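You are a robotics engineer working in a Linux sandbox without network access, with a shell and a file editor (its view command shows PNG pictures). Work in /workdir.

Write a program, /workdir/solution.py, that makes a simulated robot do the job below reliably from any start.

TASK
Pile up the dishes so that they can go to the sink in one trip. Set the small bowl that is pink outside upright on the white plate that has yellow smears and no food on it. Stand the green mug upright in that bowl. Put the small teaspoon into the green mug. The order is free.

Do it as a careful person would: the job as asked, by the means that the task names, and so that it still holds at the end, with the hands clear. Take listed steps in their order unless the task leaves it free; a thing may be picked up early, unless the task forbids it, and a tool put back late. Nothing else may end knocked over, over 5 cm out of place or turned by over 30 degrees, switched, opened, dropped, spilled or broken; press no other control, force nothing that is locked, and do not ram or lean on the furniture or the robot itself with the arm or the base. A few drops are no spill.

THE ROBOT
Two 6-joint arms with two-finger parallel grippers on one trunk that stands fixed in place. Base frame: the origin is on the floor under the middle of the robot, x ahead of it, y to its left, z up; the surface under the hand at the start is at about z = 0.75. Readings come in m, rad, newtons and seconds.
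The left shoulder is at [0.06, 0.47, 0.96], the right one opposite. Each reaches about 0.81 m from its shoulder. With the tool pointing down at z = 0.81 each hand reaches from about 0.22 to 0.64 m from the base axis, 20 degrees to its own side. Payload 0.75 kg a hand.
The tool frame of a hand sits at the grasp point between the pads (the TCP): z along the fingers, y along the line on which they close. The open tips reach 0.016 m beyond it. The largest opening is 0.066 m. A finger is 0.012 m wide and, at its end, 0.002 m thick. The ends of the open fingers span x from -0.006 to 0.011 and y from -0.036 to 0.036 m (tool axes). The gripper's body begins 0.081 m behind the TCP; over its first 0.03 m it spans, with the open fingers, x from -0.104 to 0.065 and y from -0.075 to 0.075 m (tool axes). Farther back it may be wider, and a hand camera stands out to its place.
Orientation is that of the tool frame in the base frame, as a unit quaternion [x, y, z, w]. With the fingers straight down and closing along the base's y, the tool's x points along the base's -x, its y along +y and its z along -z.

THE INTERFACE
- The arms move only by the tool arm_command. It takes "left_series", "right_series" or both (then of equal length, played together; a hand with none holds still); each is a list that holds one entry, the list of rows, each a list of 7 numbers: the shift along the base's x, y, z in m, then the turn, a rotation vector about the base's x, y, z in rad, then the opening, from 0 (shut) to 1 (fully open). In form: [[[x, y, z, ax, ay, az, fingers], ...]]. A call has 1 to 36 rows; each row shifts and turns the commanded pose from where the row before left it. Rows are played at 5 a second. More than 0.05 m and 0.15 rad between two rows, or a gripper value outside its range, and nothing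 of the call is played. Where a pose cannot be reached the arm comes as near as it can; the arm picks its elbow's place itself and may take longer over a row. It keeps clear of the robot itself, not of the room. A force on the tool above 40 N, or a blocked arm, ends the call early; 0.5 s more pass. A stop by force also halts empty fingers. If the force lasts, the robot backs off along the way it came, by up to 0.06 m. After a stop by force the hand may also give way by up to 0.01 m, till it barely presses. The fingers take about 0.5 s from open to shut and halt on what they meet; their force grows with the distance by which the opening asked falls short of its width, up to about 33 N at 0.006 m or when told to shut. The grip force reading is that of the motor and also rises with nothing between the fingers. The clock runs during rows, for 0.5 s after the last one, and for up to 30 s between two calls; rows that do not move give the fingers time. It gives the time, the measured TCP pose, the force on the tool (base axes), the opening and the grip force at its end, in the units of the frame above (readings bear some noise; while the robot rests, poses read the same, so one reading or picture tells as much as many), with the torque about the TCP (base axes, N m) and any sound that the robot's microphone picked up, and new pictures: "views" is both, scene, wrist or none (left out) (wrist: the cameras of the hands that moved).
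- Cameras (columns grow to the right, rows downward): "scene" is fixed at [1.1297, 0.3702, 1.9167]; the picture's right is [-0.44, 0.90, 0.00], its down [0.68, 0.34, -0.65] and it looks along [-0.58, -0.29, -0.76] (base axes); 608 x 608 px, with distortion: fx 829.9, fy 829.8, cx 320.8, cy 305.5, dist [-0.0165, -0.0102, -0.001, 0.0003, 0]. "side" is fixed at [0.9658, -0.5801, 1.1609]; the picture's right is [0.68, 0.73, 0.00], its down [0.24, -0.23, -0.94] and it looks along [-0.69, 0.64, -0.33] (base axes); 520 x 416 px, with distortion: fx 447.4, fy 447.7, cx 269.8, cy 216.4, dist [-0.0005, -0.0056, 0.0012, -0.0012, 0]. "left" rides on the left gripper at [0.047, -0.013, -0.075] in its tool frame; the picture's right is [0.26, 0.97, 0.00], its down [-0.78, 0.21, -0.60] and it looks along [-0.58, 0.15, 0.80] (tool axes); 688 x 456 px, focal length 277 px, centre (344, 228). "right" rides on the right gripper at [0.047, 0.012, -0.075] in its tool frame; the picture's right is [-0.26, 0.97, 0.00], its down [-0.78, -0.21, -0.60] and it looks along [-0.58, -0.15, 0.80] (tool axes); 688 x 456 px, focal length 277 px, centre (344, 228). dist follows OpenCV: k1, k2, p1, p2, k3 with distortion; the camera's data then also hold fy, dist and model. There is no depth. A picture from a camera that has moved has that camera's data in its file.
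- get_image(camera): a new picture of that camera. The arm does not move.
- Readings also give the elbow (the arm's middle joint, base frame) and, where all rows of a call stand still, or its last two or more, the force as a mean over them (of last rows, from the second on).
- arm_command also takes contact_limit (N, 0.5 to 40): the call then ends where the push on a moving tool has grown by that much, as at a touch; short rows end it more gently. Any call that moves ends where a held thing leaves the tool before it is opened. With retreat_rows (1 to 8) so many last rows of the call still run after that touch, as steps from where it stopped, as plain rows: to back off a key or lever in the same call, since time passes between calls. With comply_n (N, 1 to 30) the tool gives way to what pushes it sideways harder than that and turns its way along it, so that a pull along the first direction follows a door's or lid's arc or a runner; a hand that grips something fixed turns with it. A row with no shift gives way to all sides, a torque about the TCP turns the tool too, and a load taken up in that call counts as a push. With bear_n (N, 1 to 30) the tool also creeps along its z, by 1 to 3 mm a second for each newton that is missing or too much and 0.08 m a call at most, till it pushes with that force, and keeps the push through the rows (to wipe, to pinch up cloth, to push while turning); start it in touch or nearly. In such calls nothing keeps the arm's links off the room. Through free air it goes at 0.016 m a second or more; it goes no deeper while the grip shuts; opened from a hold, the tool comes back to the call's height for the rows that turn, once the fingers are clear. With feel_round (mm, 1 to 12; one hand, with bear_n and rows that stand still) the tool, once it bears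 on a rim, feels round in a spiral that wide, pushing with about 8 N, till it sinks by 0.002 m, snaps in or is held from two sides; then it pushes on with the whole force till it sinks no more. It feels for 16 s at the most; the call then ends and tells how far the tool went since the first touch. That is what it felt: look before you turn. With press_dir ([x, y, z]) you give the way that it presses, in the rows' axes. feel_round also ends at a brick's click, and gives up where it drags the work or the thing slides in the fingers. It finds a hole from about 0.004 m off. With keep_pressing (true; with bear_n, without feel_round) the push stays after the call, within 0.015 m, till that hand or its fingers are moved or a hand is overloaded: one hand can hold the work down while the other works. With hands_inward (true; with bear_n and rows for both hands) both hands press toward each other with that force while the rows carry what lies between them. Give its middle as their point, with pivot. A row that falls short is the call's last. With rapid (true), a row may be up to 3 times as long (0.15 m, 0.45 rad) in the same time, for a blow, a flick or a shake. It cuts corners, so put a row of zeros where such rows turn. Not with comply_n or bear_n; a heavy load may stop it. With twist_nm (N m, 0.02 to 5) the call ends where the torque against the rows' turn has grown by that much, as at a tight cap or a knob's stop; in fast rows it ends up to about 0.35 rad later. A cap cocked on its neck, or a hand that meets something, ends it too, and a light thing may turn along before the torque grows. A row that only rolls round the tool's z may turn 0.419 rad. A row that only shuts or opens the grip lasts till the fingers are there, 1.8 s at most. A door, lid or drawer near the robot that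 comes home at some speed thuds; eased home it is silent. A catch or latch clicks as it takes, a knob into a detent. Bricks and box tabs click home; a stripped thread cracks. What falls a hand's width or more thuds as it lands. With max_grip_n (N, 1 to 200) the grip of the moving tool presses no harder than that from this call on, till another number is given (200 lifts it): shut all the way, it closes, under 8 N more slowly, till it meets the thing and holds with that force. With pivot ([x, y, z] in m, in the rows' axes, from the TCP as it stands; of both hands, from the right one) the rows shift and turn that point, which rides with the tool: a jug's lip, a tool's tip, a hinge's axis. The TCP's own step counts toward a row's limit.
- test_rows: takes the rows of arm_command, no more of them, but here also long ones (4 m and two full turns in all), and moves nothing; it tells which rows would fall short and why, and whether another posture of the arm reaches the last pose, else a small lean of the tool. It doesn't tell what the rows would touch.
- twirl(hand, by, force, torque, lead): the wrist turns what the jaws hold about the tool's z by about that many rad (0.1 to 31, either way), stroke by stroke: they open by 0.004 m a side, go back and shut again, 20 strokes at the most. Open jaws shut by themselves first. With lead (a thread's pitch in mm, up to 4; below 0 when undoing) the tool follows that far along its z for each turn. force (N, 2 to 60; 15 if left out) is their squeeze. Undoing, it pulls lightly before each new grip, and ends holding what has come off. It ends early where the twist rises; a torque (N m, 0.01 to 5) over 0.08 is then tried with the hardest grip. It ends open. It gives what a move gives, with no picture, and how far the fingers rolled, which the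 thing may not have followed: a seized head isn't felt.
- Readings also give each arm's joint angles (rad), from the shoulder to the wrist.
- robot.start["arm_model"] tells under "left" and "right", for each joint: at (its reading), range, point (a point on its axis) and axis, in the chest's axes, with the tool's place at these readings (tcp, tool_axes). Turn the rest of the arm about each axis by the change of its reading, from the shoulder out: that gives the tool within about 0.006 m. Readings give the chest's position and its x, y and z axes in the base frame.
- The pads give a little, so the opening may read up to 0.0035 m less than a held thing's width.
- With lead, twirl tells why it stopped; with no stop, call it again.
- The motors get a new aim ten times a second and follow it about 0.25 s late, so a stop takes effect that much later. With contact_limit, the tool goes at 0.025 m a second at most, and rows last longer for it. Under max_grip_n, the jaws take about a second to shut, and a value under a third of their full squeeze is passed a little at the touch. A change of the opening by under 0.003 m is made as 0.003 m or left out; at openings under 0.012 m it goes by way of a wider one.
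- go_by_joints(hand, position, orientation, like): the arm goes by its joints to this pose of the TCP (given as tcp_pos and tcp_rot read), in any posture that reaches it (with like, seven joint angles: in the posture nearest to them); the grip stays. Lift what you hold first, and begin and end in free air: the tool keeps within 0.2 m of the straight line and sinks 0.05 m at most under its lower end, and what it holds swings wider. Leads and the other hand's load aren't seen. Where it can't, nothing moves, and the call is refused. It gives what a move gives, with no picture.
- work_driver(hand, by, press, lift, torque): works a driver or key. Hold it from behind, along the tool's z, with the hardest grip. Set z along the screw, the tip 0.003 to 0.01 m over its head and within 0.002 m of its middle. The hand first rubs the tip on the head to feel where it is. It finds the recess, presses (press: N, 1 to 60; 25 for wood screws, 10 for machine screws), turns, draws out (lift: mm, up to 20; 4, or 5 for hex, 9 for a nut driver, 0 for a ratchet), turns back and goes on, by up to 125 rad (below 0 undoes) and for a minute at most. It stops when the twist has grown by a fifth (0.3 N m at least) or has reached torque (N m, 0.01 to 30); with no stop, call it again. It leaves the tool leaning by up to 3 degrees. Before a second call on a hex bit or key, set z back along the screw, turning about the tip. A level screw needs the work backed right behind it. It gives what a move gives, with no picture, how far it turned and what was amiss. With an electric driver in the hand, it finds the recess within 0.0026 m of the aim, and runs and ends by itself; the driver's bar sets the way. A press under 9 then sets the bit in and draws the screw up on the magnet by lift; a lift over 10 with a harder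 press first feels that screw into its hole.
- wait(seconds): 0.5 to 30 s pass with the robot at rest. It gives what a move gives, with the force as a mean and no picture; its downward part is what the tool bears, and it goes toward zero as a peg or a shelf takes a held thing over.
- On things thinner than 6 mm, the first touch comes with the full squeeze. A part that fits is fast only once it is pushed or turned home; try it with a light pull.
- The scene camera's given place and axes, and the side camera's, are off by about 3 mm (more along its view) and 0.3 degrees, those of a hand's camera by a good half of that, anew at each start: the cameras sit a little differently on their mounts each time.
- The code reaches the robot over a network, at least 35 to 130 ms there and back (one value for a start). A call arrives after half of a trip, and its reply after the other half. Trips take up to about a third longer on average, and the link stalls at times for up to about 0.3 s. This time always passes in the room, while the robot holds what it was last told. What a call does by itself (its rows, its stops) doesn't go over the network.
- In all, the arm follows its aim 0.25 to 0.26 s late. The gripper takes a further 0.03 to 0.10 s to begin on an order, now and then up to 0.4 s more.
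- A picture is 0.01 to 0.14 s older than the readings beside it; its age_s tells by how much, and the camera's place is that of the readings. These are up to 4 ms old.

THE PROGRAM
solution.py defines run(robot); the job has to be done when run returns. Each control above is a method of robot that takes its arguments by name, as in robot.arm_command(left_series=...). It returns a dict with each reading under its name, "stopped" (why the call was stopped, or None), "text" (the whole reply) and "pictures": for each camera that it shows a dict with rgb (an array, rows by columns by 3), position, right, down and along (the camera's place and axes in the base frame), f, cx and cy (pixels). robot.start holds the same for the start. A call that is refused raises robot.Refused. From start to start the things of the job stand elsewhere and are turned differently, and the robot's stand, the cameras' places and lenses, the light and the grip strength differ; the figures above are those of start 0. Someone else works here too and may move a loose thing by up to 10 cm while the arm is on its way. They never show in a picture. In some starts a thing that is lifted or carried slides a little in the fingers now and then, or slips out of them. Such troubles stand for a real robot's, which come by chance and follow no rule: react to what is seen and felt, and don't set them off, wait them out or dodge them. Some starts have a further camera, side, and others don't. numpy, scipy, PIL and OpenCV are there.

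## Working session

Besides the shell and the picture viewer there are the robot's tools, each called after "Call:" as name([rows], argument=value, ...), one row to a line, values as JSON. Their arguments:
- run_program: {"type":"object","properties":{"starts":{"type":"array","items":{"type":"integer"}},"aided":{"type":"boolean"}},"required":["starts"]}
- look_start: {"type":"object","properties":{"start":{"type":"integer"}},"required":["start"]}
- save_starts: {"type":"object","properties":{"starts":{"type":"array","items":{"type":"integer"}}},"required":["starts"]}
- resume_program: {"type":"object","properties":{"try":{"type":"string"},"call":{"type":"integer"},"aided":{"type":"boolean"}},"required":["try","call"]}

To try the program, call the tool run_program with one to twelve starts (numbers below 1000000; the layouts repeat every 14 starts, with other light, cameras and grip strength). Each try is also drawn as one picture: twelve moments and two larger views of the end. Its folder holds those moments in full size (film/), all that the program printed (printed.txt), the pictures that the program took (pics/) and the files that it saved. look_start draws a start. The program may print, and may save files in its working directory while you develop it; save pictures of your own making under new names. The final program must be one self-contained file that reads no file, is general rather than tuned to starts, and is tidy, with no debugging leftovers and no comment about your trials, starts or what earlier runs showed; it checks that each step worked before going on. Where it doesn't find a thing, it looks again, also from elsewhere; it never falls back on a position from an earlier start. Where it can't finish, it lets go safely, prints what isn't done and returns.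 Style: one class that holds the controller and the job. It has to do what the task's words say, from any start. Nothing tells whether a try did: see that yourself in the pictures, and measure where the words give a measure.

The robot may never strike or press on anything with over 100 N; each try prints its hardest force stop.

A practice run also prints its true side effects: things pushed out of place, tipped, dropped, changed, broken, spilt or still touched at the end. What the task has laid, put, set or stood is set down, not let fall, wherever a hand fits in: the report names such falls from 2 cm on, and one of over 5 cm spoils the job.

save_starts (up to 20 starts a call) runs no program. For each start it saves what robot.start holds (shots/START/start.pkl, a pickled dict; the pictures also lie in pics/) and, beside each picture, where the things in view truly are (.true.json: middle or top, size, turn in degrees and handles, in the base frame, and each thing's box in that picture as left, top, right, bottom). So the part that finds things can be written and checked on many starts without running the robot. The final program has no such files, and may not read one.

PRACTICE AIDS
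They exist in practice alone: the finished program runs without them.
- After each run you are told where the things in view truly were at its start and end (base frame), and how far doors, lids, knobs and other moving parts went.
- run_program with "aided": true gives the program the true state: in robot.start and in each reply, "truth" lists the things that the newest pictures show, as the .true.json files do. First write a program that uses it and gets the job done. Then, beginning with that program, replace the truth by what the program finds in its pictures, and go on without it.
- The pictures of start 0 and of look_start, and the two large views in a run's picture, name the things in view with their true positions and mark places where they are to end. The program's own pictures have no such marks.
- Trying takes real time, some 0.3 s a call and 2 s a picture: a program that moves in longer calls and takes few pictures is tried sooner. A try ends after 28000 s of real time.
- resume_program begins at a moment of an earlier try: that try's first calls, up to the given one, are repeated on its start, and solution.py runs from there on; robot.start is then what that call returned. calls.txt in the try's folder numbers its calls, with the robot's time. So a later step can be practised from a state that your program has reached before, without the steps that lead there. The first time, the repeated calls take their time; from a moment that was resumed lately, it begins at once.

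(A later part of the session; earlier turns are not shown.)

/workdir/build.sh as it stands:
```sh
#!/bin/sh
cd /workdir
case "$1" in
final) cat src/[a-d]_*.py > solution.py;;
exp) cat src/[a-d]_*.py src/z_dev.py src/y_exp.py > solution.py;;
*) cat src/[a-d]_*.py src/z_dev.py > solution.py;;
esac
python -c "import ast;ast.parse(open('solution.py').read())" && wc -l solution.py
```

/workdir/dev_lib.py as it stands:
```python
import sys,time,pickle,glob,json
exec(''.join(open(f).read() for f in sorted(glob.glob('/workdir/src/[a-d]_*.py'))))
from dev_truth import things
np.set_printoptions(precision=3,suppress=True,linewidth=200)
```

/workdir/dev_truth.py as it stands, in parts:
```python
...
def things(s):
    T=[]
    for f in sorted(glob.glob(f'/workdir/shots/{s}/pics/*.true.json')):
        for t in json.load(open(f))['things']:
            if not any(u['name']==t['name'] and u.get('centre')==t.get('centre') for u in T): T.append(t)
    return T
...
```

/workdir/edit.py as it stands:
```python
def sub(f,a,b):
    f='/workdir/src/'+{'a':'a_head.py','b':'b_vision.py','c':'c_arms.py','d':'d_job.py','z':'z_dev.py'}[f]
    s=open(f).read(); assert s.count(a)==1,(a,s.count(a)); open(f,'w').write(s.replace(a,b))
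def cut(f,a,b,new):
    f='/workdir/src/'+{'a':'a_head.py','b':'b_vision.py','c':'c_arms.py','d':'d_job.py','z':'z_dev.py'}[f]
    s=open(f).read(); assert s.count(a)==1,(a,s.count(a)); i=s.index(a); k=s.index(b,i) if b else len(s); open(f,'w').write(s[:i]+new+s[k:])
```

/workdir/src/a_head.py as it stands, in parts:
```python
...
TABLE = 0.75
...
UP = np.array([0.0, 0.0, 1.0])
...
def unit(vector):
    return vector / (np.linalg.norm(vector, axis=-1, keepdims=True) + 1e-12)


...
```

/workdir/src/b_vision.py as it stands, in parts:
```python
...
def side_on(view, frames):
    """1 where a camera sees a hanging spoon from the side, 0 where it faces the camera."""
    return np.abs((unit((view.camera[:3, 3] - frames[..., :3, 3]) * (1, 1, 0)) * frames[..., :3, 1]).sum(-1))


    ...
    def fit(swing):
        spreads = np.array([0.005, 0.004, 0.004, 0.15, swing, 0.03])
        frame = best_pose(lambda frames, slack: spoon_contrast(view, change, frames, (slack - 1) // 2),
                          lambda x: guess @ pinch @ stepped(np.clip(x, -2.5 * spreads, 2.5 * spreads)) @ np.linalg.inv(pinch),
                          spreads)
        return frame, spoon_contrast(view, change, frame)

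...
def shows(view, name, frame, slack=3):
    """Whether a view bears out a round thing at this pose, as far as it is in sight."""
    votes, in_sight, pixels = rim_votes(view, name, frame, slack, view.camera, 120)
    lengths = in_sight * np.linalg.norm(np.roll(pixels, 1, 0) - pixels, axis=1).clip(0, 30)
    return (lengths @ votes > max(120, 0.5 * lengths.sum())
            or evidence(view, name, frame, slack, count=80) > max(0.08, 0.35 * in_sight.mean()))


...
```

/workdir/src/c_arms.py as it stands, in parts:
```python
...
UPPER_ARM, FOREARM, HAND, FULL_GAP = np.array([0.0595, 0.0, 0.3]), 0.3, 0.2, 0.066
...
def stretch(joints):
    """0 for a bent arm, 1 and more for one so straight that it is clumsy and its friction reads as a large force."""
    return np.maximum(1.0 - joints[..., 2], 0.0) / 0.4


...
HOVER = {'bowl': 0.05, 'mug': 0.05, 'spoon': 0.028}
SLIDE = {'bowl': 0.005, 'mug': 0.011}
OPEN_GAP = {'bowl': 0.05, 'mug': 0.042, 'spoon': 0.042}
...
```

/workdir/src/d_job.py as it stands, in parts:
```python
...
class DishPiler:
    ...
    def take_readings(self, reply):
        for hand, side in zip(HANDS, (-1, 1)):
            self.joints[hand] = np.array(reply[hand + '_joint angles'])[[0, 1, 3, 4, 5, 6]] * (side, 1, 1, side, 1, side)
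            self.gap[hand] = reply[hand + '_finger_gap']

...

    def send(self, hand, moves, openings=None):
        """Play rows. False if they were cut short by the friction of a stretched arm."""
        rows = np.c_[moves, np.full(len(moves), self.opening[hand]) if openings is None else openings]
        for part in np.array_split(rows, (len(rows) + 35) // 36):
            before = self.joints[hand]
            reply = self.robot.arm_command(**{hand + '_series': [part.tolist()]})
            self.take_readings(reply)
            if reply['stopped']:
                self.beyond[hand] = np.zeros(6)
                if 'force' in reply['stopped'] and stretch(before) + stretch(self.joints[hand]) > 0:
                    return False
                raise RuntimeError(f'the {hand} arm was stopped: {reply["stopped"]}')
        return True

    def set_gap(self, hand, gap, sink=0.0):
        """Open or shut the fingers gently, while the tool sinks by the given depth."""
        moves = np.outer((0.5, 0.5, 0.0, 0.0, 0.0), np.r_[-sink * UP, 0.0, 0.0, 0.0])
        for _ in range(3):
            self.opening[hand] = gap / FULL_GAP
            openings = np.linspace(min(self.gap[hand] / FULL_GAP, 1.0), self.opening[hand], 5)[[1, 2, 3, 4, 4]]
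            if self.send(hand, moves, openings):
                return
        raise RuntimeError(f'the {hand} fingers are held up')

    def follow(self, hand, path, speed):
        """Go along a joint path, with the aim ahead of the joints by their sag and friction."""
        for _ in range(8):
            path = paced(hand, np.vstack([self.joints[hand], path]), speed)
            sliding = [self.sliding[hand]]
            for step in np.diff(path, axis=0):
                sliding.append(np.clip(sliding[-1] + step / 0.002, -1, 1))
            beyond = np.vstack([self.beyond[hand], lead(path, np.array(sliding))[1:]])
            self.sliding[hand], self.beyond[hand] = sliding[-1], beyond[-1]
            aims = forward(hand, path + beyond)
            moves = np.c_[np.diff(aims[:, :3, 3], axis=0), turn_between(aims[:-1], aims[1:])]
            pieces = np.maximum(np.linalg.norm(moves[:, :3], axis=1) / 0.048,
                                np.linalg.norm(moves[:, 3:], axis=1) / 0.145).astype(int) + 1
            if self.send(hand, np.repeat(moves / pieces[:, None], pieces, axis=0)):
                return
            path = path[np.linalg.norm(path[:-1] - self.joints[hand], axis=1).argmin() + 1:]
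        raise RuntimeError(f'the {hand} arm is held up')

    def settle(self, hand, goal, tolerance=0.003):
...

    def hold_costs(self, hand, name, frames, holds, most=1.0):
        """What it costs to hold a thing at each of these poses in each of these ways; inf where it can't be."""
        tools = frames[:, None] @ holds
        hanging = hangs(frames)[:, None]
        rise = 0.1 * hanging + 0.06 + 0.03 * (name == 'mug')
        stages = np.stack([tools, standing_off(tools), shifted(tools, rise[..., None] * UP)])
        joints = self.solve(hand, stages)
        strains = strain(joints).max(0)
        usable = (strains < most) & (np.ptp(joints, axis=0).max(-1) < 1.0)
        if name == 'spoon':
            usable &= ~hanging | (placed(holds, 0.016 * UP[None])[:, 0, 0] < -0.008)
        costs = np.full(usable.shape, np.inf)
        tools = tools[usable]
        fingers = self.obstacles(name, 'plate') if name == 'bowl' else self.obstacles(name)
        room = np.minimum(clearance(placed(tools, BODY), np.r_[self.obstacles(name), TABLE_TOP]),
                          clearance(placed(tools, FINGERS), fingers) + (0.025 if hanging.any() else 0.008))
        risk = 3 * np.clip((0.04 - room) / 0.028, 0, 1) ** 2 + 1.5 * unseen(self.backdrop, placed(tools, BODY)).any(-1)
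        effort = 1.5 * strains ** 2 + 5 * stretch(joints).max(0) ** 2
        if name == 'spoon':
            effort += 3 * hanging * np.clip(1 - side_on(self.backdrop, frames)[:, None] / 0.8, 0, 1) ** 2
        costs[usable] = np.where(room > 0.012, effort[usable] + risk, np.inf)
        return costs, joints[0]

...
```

```bash
cd /workdir && cat src/b_vision.py
```

```text
# -------------------------------------------------------------------- vision

def project(view, points, camera=None):
    """Pixel columns and rows of base points; far outside for points behind."""
    camera = view.camera if camera is None else camera
    local = (points - camera[..., None, :3, 3]) @ camera[..., :3, :3]
    depth = np.maximum(local[..., 2], 1e-4)
    x, y = local[..., 0] / depth, local[..., 1] / depth
    if view.dist is not None:
        k1, k2, p1, p2, k3 = view.dist
        r2 = np.minimum(x * x + y * y, 2.0)
        k = 1 + r2 * (k1 + r2 * (k2 + r2 * k3))
        x, y = (x * k + 2 * p1 * x * y + p2 * (r2 + 2 * x * x),
                y * k + p1 * (r2 + 2 * y * y) + 2 * p2 * x * y)
    return np.stack([view.fx * x + view.cx - 0.5, view.fy * y + view.cy - 0.5], -1)


def pixel_index(view, pixels):
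    """Nearest rows and columns; what lies outside falls on the hidden border."""
    rows, columns = view.clear.shape
    return (np.clip(pixels[..., 1] + 0.5, 0, rows - 1).astype(np.intp),
            np.clip(pixels[..., 0] + 0.5, 0, columns - 1).astype(np.intp))


def disc(radius):
    return cv2.getStructuringElement(cv2.MORPH_ELLIPSE, (2 * radius + 1,) * 2)


def make_view(picture, cast=None, on_hand=False):
    """A picture with its camera, as colour maps relative to the table's own colour."""
    axes = np.array([picture['right'], picture['down'], picture['along']], float).T
    view = SimpleNamespace(
        camera=pose(picture['position'], Rotation.from_matrix(axes).as_matrix()),
        fx=picture['f'], fy=picture.get('fy', picture['f']), cx=picture['cx'], cy=picture['cy'],
        dist=picture.get('dist'), on_hand=on_hand, votes={})
    rgb = cv2.GaussianBlur(np.asarray(picture['rgb'], np.float32), (0, 0), 0.6)
    view.clear = np.zeros(rgb.shape[:2], bool)
    view.clear[2:-2, 2:-2] = True

    index = pixel_index(view, project(view, grid(np.arange(0.24, 0.8, 0.01), np.arange(-0.4, 0.4, 0.01), [TABLE])))
    table = rgb[index][view.clear[index]]
    if len(table) < 200:
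        table = rgb.reshape(-1, 3)[::29]
    bright = table.mean(1)
    table = table[bright >= 0.55 * np.percentile(bright, 90)]
    view.cast = np.median(table / (table.mean(1, keepdims=True) + 1e-3), 0) if cast is None else cast
    red, green, blue = cv2.split(rgb / (view.cast * max(np.median(table.mean(1)), 20.0)).astype(np.float32))

    total = red + green + blue + 0.25
    view.light = (red + green + blue) / 3
    view.maps = {'dark': -0.4 * np.log(total / 3),
                 'pink': np.clip(np.minimum(red + blue - 2 * green, 2 * (red - green)) / total, 0, 1),
                 'green': np.clip((green - np.maximum(red, blue)) / total, 0, 1),
                 'yellow': (np.minimum(red, green) - blue) / total,
                 'brown': np.minimum(red - green, green - blue) / total,
                 'teal': (np.minimum(green, blue) - red) / total}
    view.painted = {'pink': view.maps['pink'] > 0.08, 'green': view.maps['green'] > 0.06}
    black = (view.light < 0.3) & ~view.painted['pink'] & ~view.painted['green']
    if on_hand:
        # The fingers reach no higher into the picture than this.
        black[:int(view.cy - 0.34 * view.fy)] = False
    black = cv2.morphologyEx(black.astype(np.uint8), cv2.MORPH_OPEN, disc(3))
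    _, labels, sizes, _ = cv2.connectedComponentsWithStats(black)
    robot = sizes[:, cv2.CC_STAT_AREA] > 4000
    robot[labels[~view.clear]], robot[0] = True, False
    view.clear &= cv2.dilate(robot[labels].astype(np.uint8), disc(3)) == 0
    view.open_to = {'pink': view.clear & ~view.painted['green'], 'green': view.clear & ~view.painted['pink']}
    view.open_to['dark'] = view.open_to['pink'] & view.open_to['green']
    return view


def without(view, hidden):
    return SimpleNamespace(**{**vars(view), 'open_to': {colour: mask & ~hidden for colour, mask in view.open_to.items()}})


def behind(view, things, margin=2):
    """The view without the pixels that these round things cover."""
    for name, frame in things.items():
        view = without(view, silhouette(view, name, frame, margin))
    return view


def within_bowl(view, frame):
    """The view without the bowl's own wall, which hides the foot of what stands in it."""
    opening = covered(view, placed(frame, rim_points('bowl', 40) * (0.9, 0.9, 1)))
    return without(view, silhouette(view, 'bowl', frame, 2) & ~opening)


def edge_votes(view, colour, slack):
    """Per direction (16) and pixel: does the colour rise that way within `slack` pixels?"""
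    if (colour, slack) not in view.votes:
        across = cv2.Sobel(view.maps[colour], cv2.CV_32F, 1, 0) / 4
        down = cv2.Sobel(view.maps[colour], cv2.CV_32F, 0, 1) / 4
        size = np.hypot(across, down) + 1e-6
        low, high = (0.03, 0.09) if colour == 'dark' else (0.012, 0.035)
        strength = np.clip((size - low) / (high - low), 0, 1) * view.clear
        layers = []
        for angle in circle(16):
            agreement = (across * np.float32(np.cos(angle)) + down * np.float32(np.sin(angle))) / size
            layer = strength * np.clip((agreement - 0.85) / 0.1, 0, 1)
            layers.append(cv2.dilate((255 * layer).astype(np.uint8), disc(slack)))
        view.votes[colour, slack] = np.stack(layers)
    return view.votes[colour, slack]


def rim_points(name, count):
    return ROUND[name].ring * heading(circle(count)) + ROUND[name].rim * UP


def outward(pixels):
    """Normals of a projected rim that is seen from its open side."""
    along = np.roll(pixels, -1, -2) - np.roll(pixels, 1, -2)
    return unit(np.stack([-along[..., 1], along[..., 0]], -1))


def wall_points(name, count):
    """Points on the coloured outside, and their normals."""
    height, radius = ROUND[name].wall.T
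    around = heading(circle(count))[:, None]
    normals = unit(around - np.gradient(radius, height)[:, None] * UP)
    return (radius[:, None] * around + height[:, None] * UP).reshape(-1, 3), normals.reshape(-1, 3)


def rim_votes(view, name, frames, slack, camera, count):
    """For points round a rim: whether its edge shows there, whether they are in sight, and their pixels."""
    shape = ROUND[name]
    pixels = project(view, placed(frames, rim_points(name, count)), camera)
    normals, index = outward(pixels), pixel_index(view, pixels)
    direction = np.round(np.arctan2(normals[..., 1], normals[..., 0]) * 8 / np.pi).astype(np.intp) % 16
    layers = edge_votes(view, shape.colour, slack)
    votes = layers[(direction, *index)]
    if name == 'cup':
        votes = np.maximum(votes, layers[((direction + 8) % 16, *index)])
    return votes / 255, view.open_to[shape.colour][index], pixels


def evidence(view, name, frames, slack, camera=None, count=32):
    """How well a view bears out a round thing at these poses: about 0.5 and more
    where it is, 0 where it is out of sight, below 0 where it is not."""
    shape = ROUND[name]
    camera = view.camera if camera is None else camera
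    open_to = view.open_to[shape.colour]
    eye = np.einsum('...ji,...j->...i', frames[..., :3, :3], camera[..., :3, 3] - frames[..., :3, 3])
    sees_inside = eye[..., 2] > shape.rim
    votes, in_sight, _ = rim_votes(view, name, frames, slack, camera, count)
    score = sees_inside * (in_sight * (votes - 0.3)).mean(-1)
    if shape.wall is None:
        return score

    painted = view.painted[shape.colour]
    index = pixel_index(view, project(view, placed(frames, rim_points(name, 12) * (0.8, 0.8, 1)), camera))
    score = score - sees_inside * painted[index].mean(-1)
    points, normals = wall_points(name, count // 2)
    facing = np.maximum((unit(eye[..., None, :] - points) * normals).sum(-1) - 0.2, 0)
    index = pixel_index(view, project(view, placed(frames, points), camera))
    agreed = (facing * open_to[index] * (2 * painted[index] - 1)).sum(-1)
    return score + 0.6 * agreed / (facing.sum(-1) + 0.01 * len(points))


def outline(view, name, frame, camera, count=96):
    """Points of a thing that show as edges, and the way in which its colour rises there."""
    shape = ROUND[name]
    points = rim_points(name, count)
    normals = outward(project(view, placed(frame, points), camera))
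    if (camera[:3, 3] - frame[:3, 3]) @ frame[:3, 2] < shape.rim:
        points, normals = points[:0], normals[:0]
    if shape.wall is None:
        return points, normals
    wall = wall_points(name, 60)[0]
    pixels = np.clip(project(view, placed(frame, wall), camera), -1e4, 1e4).astype(np.float32)
    hull = cv2.convexHull(pixels, returnPoints=False)[:, 0]
    points, normals = [points], [normals]
    for first, second in zip(hull, np.roll(hull, -1)):
        along = pixels[second] - pixels[first]
        if min(wall[first, 2], wall[second, 2]) < shape.wall[-1, 0]:
            pieces = int(np.linalg.norm(wall[second] - wall[first]) / 0.004) + 1
            points.append(wall[first] + (np.arange(pieces)[:, None] + 0.5) / pieces * (wall[second] - wall[first]))
            normals.append(np.tile(unit(np.array([-along[1], along[0]])), (pieces, 1)))
    return np.concatenate(points), np.concatenate(normals)


def edge_offsets(view, colour, pixels, normals, reach):
    """How far along the normals the real edges lie, in pixels, with weights."""
    steps = np.arange(-reach - 1, reach + 1.01, 0.25)
    line = np.clip(pixels[:, None] + steps[:, None] * normals[:, None], -9, 9999)
    profile = map_coordinates(view.maps[colour], [line[..., 1], line[..., 0]], order=1)
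    rise, steps = profile[:, 8:] - profile[:, :-8], steps[4:-4]
    best = (np.minimum(rise, 0.1) * np.exp(-0.5 * (steps / reach) ** 2) + rise).argmax(1)
    each = np.arange(len(pixels))
    usable = view.open_to[colour][pixel_index(view, line[each, best + 4])] & (best > 0) & (best < len(steps) - 1)
    return steps[best], usable * np.clip((rise[each, best] - 0.015) / 0.05, 0, 1)


def fit_outlines(sightings, start, information, reaches=(7, 5, 4, 3, 2, 2)):
    """Robust least squares on the things' edges; gives the unknowns and their covariance.

    sightings(x) lists (view, name, thing's pose, camera's pose) for the unknowns
    x, which have a prior of zero with the given information matrix.
    """
    x = np.array(start, float)
    for reach in reaches:
        seen = sightings(x)
        outlines = [outline(*sighting) for sighting in seen]

        def drawn(changed):
            return [project(view, placed(frame, points), camera)
                    for (view, _, frame, camera), (points, _) in zip(changed, outlines)]

        pixels = drawn(seen)
        found = [edge_offsets(view, ROUND[name].colour, at, normals, reach)
                 for (view, name, _, _), at, (_, normals) in zip(seen, pixels, outlines)]
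        offsets, weights = (np.concatenate(part) for part in zip(*found))
        pixels, normals = np.concatenate(pixels), np.concatenate([normals for _, normals in outlines])
        slopes = np.array([((np.concatenate(drawn(sightings(x + change))) - pixels) * normals).sum(1) / 1e-5
                           for change in 1e-5 * np.eye(len(x))]).T * (weights > 0)[:, None]
        step = np.zeros(len(x))
        for spread in np.array([1.0, 0.8, 0.6, 0.6, 0.6]) * reach:
            trust = 0.15 * weights / (1 + ((offsets - slopes @ step) / spread) ** 2) ** 2
            total = slopes.T @ (slopes * trust[:, None]) + information
            step = np.linalg.solve(total, slopes.T @ (trust * offsets) - information @ x)
        x += step
    return x, np.linalg.inv(total)


def peaks(frames, scores, least, distance, most=6):
    """The best scoring poses that lie at least `distance` apart."""
    found, scores = [], scores.copy()
    while len(found) < most and scores.max() >= least:
        best = scores.argmax()
        found.append((frames[best], scores[best]))
        scores[apart(frames, frames[best]) < distance] = -np.inf
    return found


def best_poses(view, name, frames, step):
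    """Those of the poses, about `step` apart, that a view bears out best."""
    distance = np.linalg.norm(view.camera[:3, 3] - frames[:, :3, 3].mean(0) - ROUND[name].rim * UP)
    slack = int(np.clip(np.round(0.75 * step * view.fx / distance), 2, 7))
    scores = [evidence(view, name, part, slack) for part in np.array_split(frames, len(frames) // 4000 + 1)]
    return peaks(frames, np.concatenate(scores), 0.15, ROUND[name].radius)


def refined(view, name, frame, freedom):
    """A pose fitted to one view, within the given spreads, and its evidence."""
    change, _ = fit_outlines(lambda x: [(view, name, nudged(frame, x), view.camera)], np.zeros(6),
                             np.diag(1 / np.square(freedom)), (5, 3, 2))
    frame = nudged(frame, change)
    return frame, evidence(view, name, frame, 2, count=80)


def plate_marks(view, frame):
    """How yellow a plate's smears are, and what share of its well is covered by food."""
    spots = grid(*[np.arange(-0.085, 0.086, 0.003)] * 2)
    radius = np.linalg.norm(spots, axis=1)
    index = pixel_index(view, project(view, placed(frame, np.c_[spots, np.interp(radius, (0.05, 0.07), (0.008, 0.025))])))
    shown = view.open_to['dark'][index] & (view.maps['teal'][index] < 0.04)
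    yellow = view.maps['yellow'][index][shown & (radius < 0.085)]
    brown = view.maps['brown'][index][shown & (radius < 0.055)]
    if len(yellow) < 1200 or len(brown) < 400:
        return 0.0, 0.0
    return np.percentile(yellow, 90) - np.percentile(yellow, 30), np.mean(brown > 0.05)


def covered(view, points, margin=0):
    """The pixels within the hull of these points."""
    pixels = project(view, points)
    mask = np.zeros(view.clear.shape, np.uint8)
    if np.abs(pixels).max() < 2e4:
        cv2.fillConvexPoly(mask, cv2.convexHull(np.round(pixels).astype(np.int32)), 1)
    return cv2.dilate(mask, disc(margin)) > 0


def silhouette(view, name, frame, margin=0):
    """The pixels that a round thing covers, without any handle."""
    shape = ROUND[name]
    points = rim_points(name, 40) * (shape.radius / shape.ring, shape.radius / shape.ring, 1)
    points = np.r_[points, points * (1, 1, 0.5) if shape.wall is None else wall_points(name, 40)[0]]
    return covered(view, placed(frame, points), margin)


def handle_evidence(view, frame):
    """For each of 72 turns of the mug about its axis, how well a view shows the handle there."""
    points = placed(frame @ pose(rotation=about('z', circle(72))), np.insert(HANDLE, 1, 0.0, axis=1))
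    index = pixel_index(view, project(view, points))
    slack = int(np.clip(0.003 * view.fx / np.linalg.norm(view.camera[:3, 3] - points[0, 0]), 1, 8))
    telling = view.open_to['green'] & ~silhouette(view, 'mug', frame, 2 * slack)
    green = cv2.dilate((view.painted['green'] & telling).astype(np.uint8), disc(slack))
    return (telling[index] * (2.0 * green[index] - 1)).mean(-1)


def spoon_points(along, across, margin=0.0):
    """Points of the spoon: `across` runs from -1 to 1 over its width plus a margin."""
    along, across = grid(along, across).T
    half = np.interp(along, SPOON[:, 0], SPOON[:, 1]) + margin
    return np.c_[along, across * half, np.interp(along, SPOON[:, 0], SPOON[:, 2])]


def spoon_evidence(view, frames, grain, slack=0, head_only=False):
    """How well a view shows glinting metal against a plain ground at these poses (up to 1).

    `grain` is the number of pixels over which a sharp edge changes.
    """
    shade = view.maps['dark']
    if ('metal', grain, slack) not in view.votes:
        view.votes['metal', grain, slack] = (cv2.dilate(shade, disc(slack)),
                                             cv2.morphologyEx(shade, cv2.MORPH_GRADIENT, disc(grain)))
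    darkest, glint = view.votes['metal', grain, slack]

    def at(points):
        return pixel_index(view, project(view, placed(frames, points)))

    ring = SPOON_HEAD + 0.031 * heading(circle(12))
    ground = at(ring if head_only else np.r_[spoon_points(np.arange(-0.07, 0.071, 0.014), (-1, 1), 0.010),
                                             spoon_points((-0.080, 0.079), (-1, 0, 1))])
    level = np.median(shade[ground], -1)[..., None]

    def odd(values):
        return np.clip((np.abs(values - level) - 0.05) / 0.11, 0, 1)

    def metal(index):
        shown = view.open_to['dark'][index]
        return (odd(darkest[index]) * shown).mean(-1) * np.clip(glint[index] * shown / 0.12, 0, 1).mean(-1)

    clutter = np.where(view.open_to['dark'][ground], odd(shade[ground]), 0.6).mean(-1)
    head = metal(at(spoon_points(np.arange(0.032, 0.068, 0.008), (-0.75, 0, 0.75))))
    if head_only:
        return head - 1.3 * clutter
    return np.sqrt(head * metal(at(spoon_points(np.arange(-0.067, 0.026, 0.005), (-0.5, 0.5))))) - 1.3 * clutter


def find_spoons(view, area):
    """Spoon-like poses on the table within an area, with their evidence, best first."""
    head = pose(-SPOON_HEAD * (1, 0, 0))
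    spots = pose(grid(np.arange(*area[0], 0.006), np.arange(*area[1], 0.006), [TABLE]))
    distance = np.linalg.norm(view.camera[:3, 3] - spots[:, :3, 3].mean(0))
    grain = int(np.clip(np.round(0.0025 * view.fx / distance), 2, 6))
    found = []
    for spot, _ in peaks(spots, spoon_evidence(view, spots @ head, grain, 1, head_only=True), 0.1, 0.02, most=10):
        moves = grid(*[(-0.005, 0.0, 0.005)] * 2, [0.0], [0.0], [0.0], circle(90))
        frames = nudged(spot, moves) @ head
        frame = frames[spoon_evidence(view, frames, grain, grain).argmax()]
        for step in (0.002, 0.001):
            moves = grid(*[np.arange(-2, 3) * step] * 2, [0.0], [0.0], [0.0], np.arange(-2, 3) * step * 15)
            scores = spoon_evidence(view, nudged(frame, moves), grain)
            frame = nudged(frame, moves[np.argsort(scores)[-6:]].mean(0))
        found.append((frame, scores.max()))
    return sorted(found, key=lambda item: -item[1])


def edges_along(view, pixels, along, slack):
    """The votes for edges that run the given way at these pixels: those that darken to one side, and to the other."""
    direction = np.round(np.arctan2(along[..., 0], -along[..., 1]) * 8 / np.pi).astype(np.intp) % 8
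    layers, index = edge_votes(view, 'dark', slack), pixel_index(view, pixels)
    return layers[(direction, *index)] / 255, layers[(direction + 8, *index)] / 255


def spoon_edges(view, frames, slack):
    """For the spoon at these poses, the pixels of its outline that show as a sharp edge, and those in sight."""
    corners = np.r_[SPOON, SPOON[-2::-1] * (1, -1, 1)]
    way = np.r_[0.0, np.cumsum(np.linalg.norm(np.diff(corners, axis=0), axis=1))]
    points = np.stack([np.interp(np.arange(0, way[-1], 0.003), way, values) for values in corners.T], -1)
    pixels = project(view, placed(frames, points))
    along = np.roll(pixels, -1, -2) - np.roll(pixels, 1, -2)
    lengths = np.linalg.norm(along, axis=-1).clip(0, 30) / 2 * view.open_to['dark'][pixel_index(view, pixels)]
    return (lengths * np.maximum(*edges_along(view, pixels, along, slack))).sum(-1), lengths.sum(-1)


def searched(score, start, covariance):
    """The best scoring values within a prior, found by ever narrower sampling round the best so far."""
    random, root = np.random.default_rng(0), np.linalg.cholesky(covariance)
    best = np.zeros((1, len(start)))
    for scale, slack, count in ((1.3, 7, 2400), (0.5, 4, 900), (0.3, 4, 500), (0.17, 2, 400), (0.09, 2, 400)):
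        steps = scale * random.standard_normal((count, len(start)))
        tries = np.r_[best, best[random.integers(len(best), size=count)] + steps]
        best = tries[np.argsort(0.005 * np.square(tries).sum(1) - score(start + tries @ root.T, slack))[:16]]
    return start + root @ best[:4].mean(0)


def best_pose(score, frames, spreads):
    """The best scoring of the poses frames(x), for unknowns x with these spreads."""
    return frames(searched(lambda x, slack: score(frames(x), slack), np.zeros(len(spreads)), np.diag(np.square(spreads))))


def fitted_spoon(view, frame, spreads):
    """The spoon's pose near a guess as a close view shows it, or None if its outline does not show."""
    def score(frames, slack):
        shown, in_sight = spoon_edges(view, frames, slack)
        return (shown - 0.5 * in_sight) / 400

    frame = best_pose(score, lambda x: frame @ stepped(x), spreads)
    shown, in_sight = spoon_edges(view, frame, 2)
    return frame if shown > max(0.7 * in_sight, 180) else None


def spoon_contrast(view, change, frames, slack=0):
    """How much of a spoon's length stands out at these poses as a narrow strip in a map of change (up to 1)."""
    along = np.arange(-0.068, 0.0681, 0.004)
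    head = np.interp(along, (0.02, 0.035), (0, 1))
    pixels = project(view, placed(frames, spoon_points(along, (0, 1)) - 0.003 * np.repeat(head, 2)[:, None] * UP))
    middle, side = pixels[..., ::2, :], pixels[..., 1::2, :]
    span = middle[..., -1:, :] - middle[..., :1, :]
    normal = unit(span) @ np.array([[0.0, 1.0], [-1.0, 0.0]])
    scale = view.fx / np.linalg.norm(frames[..., None, :3, 3] - view.camera[:3, 3], axis=-1)
    half = np.maximum(np.abs(((side - middle) * normal).sum(-1)), (0.001 + 0.004 * head) * scale) + 3 + slack

    def at(picture, way):
        return map_coordinates(picture, np.moveaxis(middle + way * half[..., None] * normal, -1, 0)[::-1], order=1)

    on = at(cv2.dilate(change, disc(slack + 1)), 0)
    strip = np.clip((on - np.maximum(at(change, -1), at(change, 1))) / 0.12, 0, 1)
    length = np.linalg.norm(span, axis=-1) / (scale * np.ptp(along))
    return np.average(length * strip - 0.4 * np.clip(1 - on / 0.1, 0, 1), -1, 1 + 2 * head)


def side_on(view, frames):
    """1 where a camera sees a hanging spoon from the side, 0 where it faces the camera."""
    return np.abs((unit((view.camera[:3, 3] - frames[..., :3, 3]) * (1, 1, 0)) * frames[..., :3, 1]).sum(-1))


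def swung_spoon(view, backdrop, tool, guess):
    """The pose of the hanging spoon if it has clearly swung in the fingers, else None.
    `backdrop` is an earlier view of the same camera."""
    change = np.abs(view.maps['dark'] - backdrop.maps['dark']).clip(0, 0.3)
    along = (placed(tool, 0.012 * UP[None])[0] - guess[:3, 3]) @ guess[:3, 0]
    pinch = pose((along, 0.0, np.interp(along, SPOON[:, 0], SPOON[:, 2])))

    def fit(swing):
        spreads = np.array([0.005, 0.004, 0.004, 0.15, swing, 0.03])
        frame = best_pose(lambda frames, slack: spoon_contrast(view, change, frames, (slack - 1) // 2),
                          lambda x: guess @ pinch @ stepped(np.clip(x, -2.5 * spreads, 2.5 * spreads)) @ np.linalg.inv(pinch),
                          spreads)
        return frame, spoon_contrast(view, change, frame)

    frame, score = fit(0.25)
    return frame if side_on(view, tool) > 0.4 and score > max(fit(0.03)[1] + 0.1, 0.3) else None


def spoon_in_mug(view, mug):
    """The pose of a spoon that, seen from above, runs as a thin strip from the mug's floor up across its plain inside, or None."""
    side, aside, back = grid(circle(90), np.arange(-0.018, 0.019, 0.006), (0.01, 0.025)).T
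    tips = aside[:, None] * heading(side + np.pi / 2) - back[:, None] * heading(side) + ROUND['mug'].floor * UP
    rims = 0.033 * heading(side) + ROUND['mug'].height * UP
    pixels = project(view, placed(mug, tips[:, None] + np.linspace(0.4, 0.95, 24)[:, None] * (rims - tips)[:, None]))
    along = pixels[:, -1:] - pixels[:, :1]
    strips = np.minimum(*edges_along(view, pixels, along, 4)).mean(1) * (np.linalg.norm(along[:, 0], axis=1) > 25)
    best = strips.argmax()
    if strips[best] < 0.4:
        return None
    down = unit(tips[best] - rims[best])
    across = unit(np.cross(UP, down))
    return mug @ pose(tips[best] - SPOON[-1, 0] * down, np.c_[down, across, np.cross(down, across)])


def shows(view, name, frame, slack=3):
    """Whether a view bears out a round thing at this pose, as far as it is in sight."""
    votes, in_sight, pixels = rim_votes(view, name, frame, slack, view.camera, 120)
    lengths = in_sight * np.linalg.norm(np.roll(pixels, 1, 0) - pixels, axis=1).clip(0, 30)
    return (lengths @ votes > max(120, 0.5 * lengths.sum())
            or evidence(view, name, frame, slack, count=80) > max(0.08, 0.35 * in_sight.mean()))


def on_level(area, step, height=TABLE):
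    return pose(grid(np.arange(*area[0], step), np.arange(*area[1], step), [height]))


def around(frame, reach):
    return [(middle - reach, middle + reach) for middle in frame[:2, 3]]


def find_round(view, name, area, height=TABLE):
    """Poses of round things of a kind that stand in an area, with their evidence, best first."""
    found = [refined(view, name, frame, LEVEL) for frame, _ in best_poses(view, name, on_level(area, 0.005, height), 0.005)]
    return sorted(found, key=lambda item: -item[1])


def find_painted(view, painted, radius, height, distance):
    """Places on the table above which a body of this size and paint shows."""
    spots = on_level(WORK_AREA, radius / 2)
    body = np.concatenate([radius * heading(circle(6)) + level * UP for level in np.linspace(0, height, 4)])
    index = pixel_index(view, project(view, placed(spots, body)))
    scores = np.where(view.clear[index], 2.0 * painted[index] - 1, 0).mean(-1)
    return [frame for frame, _ in peaks(spots, scores, 0.3, distance, most=3)]


def find_clutter(view):
    """The other things on the table, as upright cylinders."""
    plates = [frame for frame, score in find_round(view, 'plate', WORK_AREA) if score > 0.2]
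    for frame in plates:
        view = behind(view, {'plate': frame}, 5)
    cups = [frame for frame, score in find_round(view, 'cup', WORK_AREA) if score > 0.4]
    jugs = find_painted(view, (view.maps['teal'] > 0.05) & ~view.painted['green'], 0.04, 0.12, 0.15)
    trifles = find_painted(view, view.painted['pink'] & view.open_to['pink'], 0.012, 0.02, 0.08)
    kinds = ((plates, 0.1, 0.045), (cups, 0.05, 0.1), (jugs, 0.1, 0.24), (trifles, 0.05, 0.035))
    return np.reshape([[*frame[:2, 3], radius, TABLE + height] for frames, radius, height in kinds for frame in frames], (-1, 4)), view


def bare(view, spots, radius):
    """Whether the table round these spots is in sight and free of sharp edges."""
    marked = (cv2.morphologyEx(view.maps['dark'], cv2.MORPH_GRADIENT, disc(1)) > 0.14) | ~view.open_to['dark']
    points = grid(*[np.arange(-radius, radius, 0.004)] * 2, [0.0])
    points = points[np.linalg.norm(points, axis=1) < radius]
    return marked[pixel_index(view, project(view, placed(spots, points)))].sum(-1) < 5


def unseen(view, points):
    """Whether points are as low as a cup's rim, at places where a cup would not be fully in the picture."""
    pixels = project(view, points)
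    return (points[..., 2] < TABLE + 0.125) & ((pixels < 15) | (pixels > np.subtract(view.clear.shape[::-1], 15))).any(-1)
```

```bash
cd /workdir && cat src/z_dev.py; cat src/y_exp.py; cat show.sh slips.sh; cat dev_plan.py; ls
```

```text
# ---- dev tail
import copy as _copy, pickle as _pickle, traceback as _tb, time as _time
np.set_printoptions(precision=3, suppress=True, linewidth=200)
_NM = {'curry plate': 'plate', 'small bowl': 'bowl', 'mug': 'mug', 'teaspoon': 'spoon'}


class _Spy:
    def __init__(s, robot):
        s.r = robot; s.start = robot.start; s.Refused = robot.Refused; s.n = 0; s.log = []; s.truth = {}; s.inhand = None; s.last = robot.start
        s.keep('start', {}, robot.start)

    def keep(s, name, kw, rep):
        small = {k: v for k, v in rep.items() if k != 'pictures'}
        small['pictures'] = {c: {k: v for k, v in p.items() if k != 'rgb'} for c, p in (rep.get('pictures') or {}).items()}
        s.log.append((s.n, name, kw, small)); s.last = rep if "clock" in rep else s.last
        T = rep.get('truth')
        if isinstance(T, dict): T = T.get('things')
        for t in T or []:
            if t['name'] in _NM and not (t['name'] == 'mug' and abs(t['yaw'] - 110) < 0.2 and t['centre'][0] > 0.6): s.truth[_NM[t['name']]] = t
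        if rep.get('stopped'): print(s.n, 'STOPPED', rep['stopped'][:70])
        job = getattr(s, 'job', None) if 'job' in vars(s) else None
        if job and job.held and 'clock' in rep and job.held.name in s.truth:
            h, t = job.held.hand, s.truth[job.held.name]
            job.take_readings(rep); tool = job.tool(h)
            c = (np.array(t['centre']) - tool[:3, 3]) @ tool[:3, :3] * 1000
            now = np.r_[c, job.gap[h] * 4000]
            if s.inhand is None or s.inhand[0] is not job.held: s.inhand = (job.held, now)
            if np.abs(now - s.inhand[1]).max() > 7: print(s.n, 'SLIDE', job.held.name, np.round(now - s.inhand[1])[:3], 'g%.4f T%d z%.3f' % (job.gap[h], t['tilt'], t['centre'][2]))
            s.inhand = (job.held, now)

    def __getattr__(s, name):
        def call(**kw):
            s.n += 1
            rep = getattr(s.r, name)(**kw); s.keep(name, kw, rep); return rep
        return call


class _Dev(DishPiler):
    snaps = []

    def state(self):
        return _copy.deepcopy({k: v for k, v in vars(self).items() if k not in ('robot', 'plan', 'backdrop')})

    def show(self, tag):
        out = []
        for n, f in self.things.items():
            t = self.robot.truth.get(n)
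            held = self.held and self.held.name == n
            if held or tag == 'SURVEY' or n == getattr(self, 'now', None):
                s = '%s%s (%.3f %.3f %.3f t%.0f)' % (n[0], '*' if held else '', *f[:3, 3], tilt_of(f))
                if t:
                    c = placed(f, np.array([{'plate': (0, 0, .014), 'bowl': (0, 0, .031), 'mug': (.019, 0, .0475), 'spoon': (0, 0, .007)}[n]]))[0]
                    s += '[%.0f %.0f %.0f T%d]' % (*(1000 * (c - t['centre'])), t['tilt'])
                out.append(s)
        print(self.robot.n, '%.0fs' % self.robot.last['clock'], tag, ' '.join(out))

    def look(self, hand):
        before, n = self.state(), self.robot.n
        seen = super().look(hand)
        if self.held: self.things[self.held.name] = self.tool(hand) @ self.held.pose
        self.snaps.append(('look', hand, n, before, self.state(), dict(self.robot.truth)))
        self.show('look %s S:%s W:%s e%s r%s g%.4f' % (hand[0], ''.join(sorted(x[0] for x in seen.anywhere)), ''.join(sorted(x[0] for x in seen.in_wrist)),
                  np.round(self.error[hand][:3] * 1000).astype(int).tolist(), np.round(np.degrees(self.error[hand][3:]), 1).tolist(), self.gap[hand]))
        return seen

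    def survey(self):
        for hand in HANDS:
            self.park(hand)
        before, n = self.state(), self.robot.n
        out = super().survey()
        self.snaps.append(('survey', None, n, before, self.state(), dict(self.robot.truth)))
        self.show('SURVEY')
        return out

    def sight(self, hand, name, height_known=False):
        before, n = self.state(), self.robot.n
        try:
            super().sight(hand, name, height_known)
        finally:
            if name == 'spoon':
                self.snaps.append(('sight', hand, n, before, self.state(), dict(self.robot.truth)))
                self.show('sight z%.3f' % self.tool(hand)[2, 3])

    def undone(self):
        out = super().undone(); print('UNDONE', out); return out

    def plan(self, name, aside=False):
        p = super().plan(name, aside); self.now = name
        print('PLAN', name, p.hand, '%.2f' % p.cost, 'direct' if p.direct else 'relay', 'elbow %.2f' % self.solve(p.hand, self.things[name] @ p.take)[2], 'tilt %.0f %.0f' % (180 - tilt_of(self.things[name] @ p.hold), 180 - tilt_of(p.goal @ p.hold)), 'along %.0f skew %.0f' % (1000 * placed(p.hold, 0.016 * UP[None])[0, 0], np.degrees(turn_between(p.hold, p.take)[2])) if name == 'spoon' else '')
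        return p

    def land(self, hand, expected, beyond):
        n = self.robot.n
        out = super().land(hand, expected, beyond)
        print(self.robot.n, 'land', np.round([1000 * (e[3][hand + '_tcp_pos'][2] + self.error[hand][2] - expected) for e in self.robot.log if e[0] >= n and 'clock' in e[3]], 1))
        return out

    def settle(self, hand, goal, tolerance=0.003):
        n = self.robot.n; e0 = np.linalg.norm(goal[:3, 3] - self.tool(hand)[:3, 3])
        super().settle(hand, goal, tolerance)
        self.snaps.append(('settle', e0, self.robot.n - n, np.linalg.norm(goal[:3, 3] - self.tool(hand)[:3, 3]), tolerance))


_Job = _Dev


def run(robot):
    spy = _Spy(robot); t0 = _time.time()
    try:
        spy.job = _Job(spy); spy.job.run()
    except Exception:
        print(_tb.format_exc()[-900:])
    print(' ' * 2000); print('TILTS', {k[0]: v['tilt'] for k, v in spy.truth.items()})
    print('END calls', spy.n, 'clock', spy.last['clock'], 'cpu %.0f' % _time.process_time())
    _pickle.dump((spy.log, _Dev.snaps), open('log.pkl', 'wb'))

class _Exp(_Dev):
    def line(self, tag):
        r = self.robot.last; m = self.robot.truth.get('mug'); s = self.robot.truth.get('spoon'); h = self.h
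        print(self.robot.n, tag, 'z%.4f' % r[h + '_tcp_pos'][2], 'g%.4f' % self.gap[h], m and (m['centre'], m['tilt']), s and (s['centre'], s['tilt']))

    def run(self):
        h = self.h = min(HANDS, key=lambda h: self.gap[h])
        self.robot.get_image(camera='scene')
        self.line('start')
        for g in (0.012, 0.016, 0.02, 0.025, 0.03):
            self.opening[h] = g / FULL_GAP
            self.send(h, np.zeros((3, 6))); self.line('open')


_Job = _Exp
#!/bin/sh
# show.sh RUN FROM WIDTH : compact printed log
f=$(ls -d /workdir/runs/$1*|head -1)/printed.txt
tail -n +${2:-1} $f | grep -v '^    ' | sed -E 's/ p \([^)]*\)(\[[^]]*\])?//; s/0\.([0-9]{3})/.\1/g; s/ e\[[^]]*\] r\[[^]]*\]//; s/ look//' | cut -c1-${3:-150}
#!/bin/sh
for d in runs/$1*; do s=$(grep -E 'SLIDE|left the tool|slipped' $d/printed.txt | grep -v '^Trouble: the .* arm was' | awk '/STOPPED/{printf "!"} /slipped/{printf "(slip)"} /SLIDE/{ if ($0 ~ /g0.0000/) printf "%s0 ", toupper(substr($3,1,1)); else printf "%s ", substr($3,1,1)}'); printf "%s | " "$(basename $d | sed 's/_start/:/;s/^0//') $s"; done; echo
from dev_lib import *
class R: pass
print(forward('right',PARKED))
for s in map(int,sys.argv[1:]):
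    r=R(); r.start=pickle.load(open(f'shots/{s}/start.pkl','rb'))
    r.get_image=lambda camera: r.start
    j=DishPiler(r); j.park=lambda h:None; t0=time.time(); j.survey(); t1=time.time()
    for h in HANDS: seen=j.look(h); 0 and print(s,h,seen.in_wrist,j.error[h][:3]*1000,np.degrees(j.error[h][3:]))
    t2=time.time(); print(s,end='')
    for n in ('bowl','mug','spoon'):
        for k in range(3):
            try: p=j.plan(n)
            except RuntimeError as e: print('  ',e); break
            a=j.things[n]@p.take; b=p.goal@p.hold
            print('  ',n,p.hand,'%.2f'%p.cost,'direct' if p.direct else 'RELAY %s'%p.goal[:2,3],'tilt %.0f %.0f'%(180-tilt_of(a),180-tilt_of(b)),'elbow %.2f %.2f'%(j.solve(p.hand,a)[2],j.solve(p.hand,b)[2]),'along %.0f skew %.0f' % (1000 * placed(p.hold, 0.016 * UP[None])[0, 0], np.degrees(turn_between(p.hold, p.take)[2])) if n=='spoon' else '')
            j.things[n]=p.goal
            if p.direct: break
    pass
import resource; print('MB',resource.getrusage(0).ru_maxrss//1024)
build.sh
dev_b1.py
dev_c1.py
dev_e1.py
dev_f1.py
dev_f2.py
dev_h1.py
dev_h2.py
dev_h3.py
dev_h4.py
dev_h5.py
dev_h6.py
dev_k1.py
dev_k2.py
dev_k3.py
dev_k4.py
dev_k5.py
dev_k6.py
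dev_k7.py
dev_k8.py
dev_kin.py
dev_lib.py
dev_log.py
dev_m1.py
dev_m2.py
dev_m3.py
dev_m4.py
dev_m5.py
dev_m6.py
dev_m7.py
dev_m8.py
dev_p1.py
dev_p2.py
dev_p3.py
dev_p4.py
dev_p5.py
dev_p6.py
dev_p7.py
dev_plan.py
dev_plan2.py
dev_q1.py
dev_s1.py
dev_s2.py
dev_s3.py
dev_s4.py
dev_s5.py
dev_s6.py
dev_s7.py
dev_s8.py
dev_s9.py
dev_show.py
dev_t1.py
dev_t2.py
dev_truth.py
dev_v1.py
dev_v2.py
dev_v3.py
dev_view.py
dev_vis.py
dev_w.py
dev_w1.py
dev_w2.py
dev_w3.py
edit.py
pics
runs
shots
show.sh
slips.sh
solution.py
src
start0
viz
```

```bash
cd /workdir && ./build.sh >/dev/null && python dev_plan.py 0 1 2 3 4 5 6 7 8 9 10 11 12 13 > /tmp/plan_before.txt 2>&1; cat > /tmp/e1.py <<'EOF'
import sys; sys.path.insert(0,'/workdir')
from edit import *
cut('d', '''    def send(self, hand, moves, openings=None):''', '''    def follow(self''', '''    def send(self, hand, moves, openings=None):
        """Play rows. False if they were cut short by a force."""
        rows = np.c_[moves, np.full(len(moves), self.opening[hand]) if openings is None else openings]
        for part in np.array_split(rows, (len(rows) + 35) // 36):
            reply = self.robot.arm_command(**{hand + '_series': [part.tolist()]})
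            self.take_readings(reply)
            if reply['stopped']:
                self.beyond[hand] = np.zeros(6)
                if 'force' in reply['stopped']:
                    return False
                raise RuntimeError(f'the {hand} arm was stopped: {reply["stopped"]}')
        return True

    def set_gap(self, hand, gap, sink=0.0):
        """Open or shut the fingers gently, while the tool sinks by the given depth."""
        self.opening[hand] = gap / FULL_GAP
        for depth in (sink, sink / 2, 0.0):
            moves = np.outer((0.5, 0.5, 0.0, 0.0, 0.0), np.r_[-depth * UP, 0.0, 0.0, 0.0])
            openings = np.linspace(min(self.gap[hand] / FULL_GAP, 1.0), self.opening[hand], 5)[[1, 2, 3, 4, 4]]
            if self.send(hand, moves, openings):
                return
        raise RuntimeError(f'the {hand} fingers are held up')

''')
sub('d', '''                return
            path = path[np.linalg.norm(path[:-1] - self.joints[hand], axis=1).argmin() + 1:]
''', '''                return
            # Only in a stretched arm can such a force be mere friction.
            if stretch(path[0]) + stretch(self.joints[hand]) == 0:
                break
            path = path[np.linalg.norm(path[:-1] - self.joints[hand], axis=1).argmin() + 1:]
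''')
sub('d', '''        effort = 1.5 * strains ** 2 + 5 * stretch(joints).max(0) ** 2
        if name == 'spoon':
            effort += 3 * hanging * np.clip(1 - side_on(self.backdrop, frames)[:, None] / 0.8, 0, 1) ** 2
''', '''        effort = 1.5 * strains ** 2 + 5 * stretch(joints).max(0) ** 2 + self.turn_costs(name, frames)[:, None]
''')
sub('d', '''    def hold_costs(self''', '''    def turn_costs(self, name, frames):
        """What speaks against the way a thing is turned in its support. The spoon should lean away from
        the mug's handle, so as not to rock the mug, and across the scene picture, so that a swing shows."""
        costs = SIDE_ON_WEIGHT[name] * np.clip(1 - side_on(self.backdrop, frames) / 0.8, 0, 1) ** 2
        if name == 'spoon':
            costs += np.interp(unit(frames[:, :3, 0] * (1, 1, 0)) @ self.things['mug'][:3, 0], (0.15, 0.75), (1.5, 0.0))
        return costs * (frames[:, 2, 3] > TABLE + 0.018)

    def hold_costs(self''')
sub('c', '''SLIDE = {''', '''SIDE_ON_WEIGHT = {'bowl': 0.0, 'mug': 1.5, 'spoon': 3.0}
SLIDE = {''')
sub('b', '''"""1 where a camera sees a hanging spoon from the side, 0 where it faces the camera."""''', '''"""1 where a camera sees a thing from the side, along its y, and 0 where it sees it from the front."""''')
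sub('b', "score > max(fit(0.03)[1] + 0.1, 0.3)", "score > max(fit(0.03)[1] + 0.2, 0.35)")
EOF
python /tmp/e1.py && ./build.sh && python dev_plan.py 0 1 2 3 4 5 6 7 8 9 10 11 12 13 > /tmp/plan_after.txt 2>&1; grep -E 'mug|spoon' /tmp/plan_before.txt | cut -c1-90 > /tmp/a; grep -E 'mug|spoon' /tmp/plan_after.txt | cut -c1-90 > /tmp/b; cat /tmp/a; echo; cat /tmp/b
```

```text
1661 solution.py
   mug left 1.65 direct tilt 30 30 elbow 1.13 1.55 
   spoon right 8.31 RELAY [ 0.52 -0.2 ] tilt 36 36 elbow 0.81 1.45 along -5 skew -15
   spoon right 1.47 direct tilt 0 72 elbow 1.01 1.56 along -33 skew 0
   mug right 3.18 direct tilt 40 40 elbow 0.97 2.15 
   spoon right 0.69 direct tilt 18 54 elbow 1.07 1.52 along -33 skew 0
   mug right 1.82 direct tilt 30 30 elbow 1.07 2.37 
   spoon right 6.14 RELAY [ 0.47 -0.1 ] tilt 36 36 elbow 0.93 1.21 along -24 skew 15
   spoon right 0.79 direct tilt 0 72 elbow 1.01 1.98 along -33 skew 0
   mug left 3.09 direct tilt 40 40 elbow 1.27 1.04 
   spoon right 6.37 RELAY [ 0.47 -0.3 ] tilt 27 27 elbow 0.86 1.75 along -24 skew 0
   spoon right 1.39 direct tilt 0 72 elbow 1.67 2.16 along -33 skew -15
   mug left 1.64 direct tilt 30 30 elbow 1.18 1.57 
   spoon right 5.34 RELAY [ 0.47 -0.2 ] tilt 18 18 elbow 0.92 1.69 along -5 skew 0
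   spoon right 1.18 direct tilt 9 63 elbow 1.06 1.44 along -33 skew 0
   mug left 1.75 direct tilt 30 30 elbow 1.73 1.11 
   spoon right 2.23 direct tilt 18 54 elbow 0.89 1.29 along -33 skew 15
   mug left 2.54 direct tilt 40 40 elbow 1.05 1.79 
   spoon right 5.64 RELAY [ 0.47 -0.15] tilt 36 36 elbow 0.94 1.53 along -33 skew -15
   spoon right 1.42 direct tilt 0 72 elbow 1.07 2.07 along -33 skew 0
   mug left 1.65 direct tilt 30 30 elbow 1.49 1.13 
   spoon right 1.29 direct tilt 27 45 elbow 0.99 2.14 along -33 skew 15
   mug right 6.48 direct tilt 45 45 elbow 0.85 2.28 
   spoon right 6.53 RELAY [ 0.42 -0.  ] tilt 27 27 elbow 1.16 1.22 along -33 skew -30
   spoon left 1.30 direct tilt 27 81 elbow 0.97 1.15 along -33 skew 0
   mug right 2.69 direct tilt 40 40 elbow 1.08 2.32 
   spoon right 0.74 direct tilt 0 72 elbow 1.09 2.04 along -33 skew 0
   mug right 1.11 direct tilt 0 0 elbow 1.51 2.34 
   spoon right 1.07 direct tilt 18 54 elbow 1.05 1.91 along -33 skew -15
   mug left 3.54 direct tilt 40 40 elbow 0.92 1.45 
   spoon right 0.71 direct tilt 9 63 elbow 1.17 1.58 along -33 skew 0
   mug right 1.66 direct tilt 30 30 elbow 1.11 1.99 
   spoon right 3.07 direct tilt 36 36 elbow 0.93 1.93 along -33 skew 30
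   mug left 1.64 direct tilt 30 30 elbow 1.13 1.34 
   spoon right 4.37 RELAY [ 0.47 -0.25] tilt 27 27 elbow 0.95 1.73 along -33 skew 0
   spoon right 1.38 direct tilt 0 72 elbow 1.47 1.86 along -33 skew 0

   mug left 1.71 direct tilt 30 30 elbow 1.14 1.43 
   spoon right 9.12 RELAY [ 0.47 -0.2 ] tilt 36 36 elbow 0.81 1.72 along -5 skew -15
   spoon right 1.32 direct tilt 18 90 elbow 1.02 1.52 along -33 skew 0
   mug right 3.20 direct tilt 40 40 elbow 0.97 2.04 
   spoon right 0.79 direct tilt 18 54 elbow 1.07 1.53 along -33 skew 0
   mug right 1.82 direct tilt 30 30 elbow 1.07 2.37 
   spoon right 6.89 RELAY [ 0.52 -0.25] tilt 36 36 elbow 0.93 1.28 along -24 skew 15
   spoon right 1.61 direct tilt 27 81 elbow 1.10 2.12 along -33 skew -15
   mug left 3.09 direct tilt 40 40 elbow 1.27 1.04 
   spoon right 7.81 RELAY [0.32 0.05] tilt 27 27 elbow 1.02 1.14 along -5 skew 0
   spoon left 3.37 direct tilt 9 63 elbow 1.24 1.19 along -33 skew 0
   mug left 1.64 direct tilt 30 30 elbow 1.18 1.57 
   spoon right 5.97 RELAY [ 0.47 -0.2 ] tilt 18 18 elbow 0.92 1.69 along -5 skew 0
   spoon right 1.80 direct tilt 9 63 elbow 1.06 1.44 along -33 skew 0
   mug left 1.75 direct tilt 30 30 elbow 1.73 1.11 
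   spoon right 2.28 direct tilt 27 45 elbow 0.94 1.43 along -33 skew -15
   mug left 2.54 direct tilt 40 40 elbow 1.05 1.79 
   spoon right 7.14 RELAY [ 0.47 -0.15] tilt 36 36 elbow 0.94 1.53 along -33 skew -15
   spoon right 2.83 direct tilt 0 72 elbow 1.07 1.92 along -33 skew 0
   mug left 1.65 direct tilt 30 30 elbow 1.49 1.13 
   spoon right 2.07 direct tilt 27 81 elbow 0.99 2.55 along -33 skew 15
   mug right 6.49 direct tilt 45 45 elbow 0.85 2.15 
   spoon right 6.52 RELAY [ 0.42 -0.  ] tilt 27 27 elbow 1.16 1.22 along -33 skew -30
   spoon left 1.28 direct tilt 27 81 elbow 0.97 1.15 along -33 skew 0
   mug right 2.69 direct tilt 40 40 elbow 1.04 2.42 
   spoon right 1.15 direct tilt 18 54 elbow 1.41 1.70 along -33 skew 0
   mug right 1.11 direct tilt 0 0 elbow 1.51 2.34 
   spoon right 1.48 direct tilt 27 45 elbow 1.11 2.12 along -33 skew -15
   mug left 3.65 direct tilt 40 40 elbow 0.92 1.45 
   spoon right 0.89 direct tilt 18 54 elbow 1.37 1.74 along -33 skew 0
   mug right 1.68 direct tilt 30 30 elbow 1.11 1.99 
   spoon right 3.07 direct tilt 36 36 elbow 0.93 1.93 along -33 skew 30
   mug left 1.65 direct tilt 30 30 elbow 1.13 1.34 
   spoon right 4.74 RELAY [ 0.47 -0.25] tilt 27 27 elbow 0.95 1.73 along -33 skew 0
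   spoon right 1.88 direct tilt 9 63 elbow 1.36 2.12 along -33 skew 0
```

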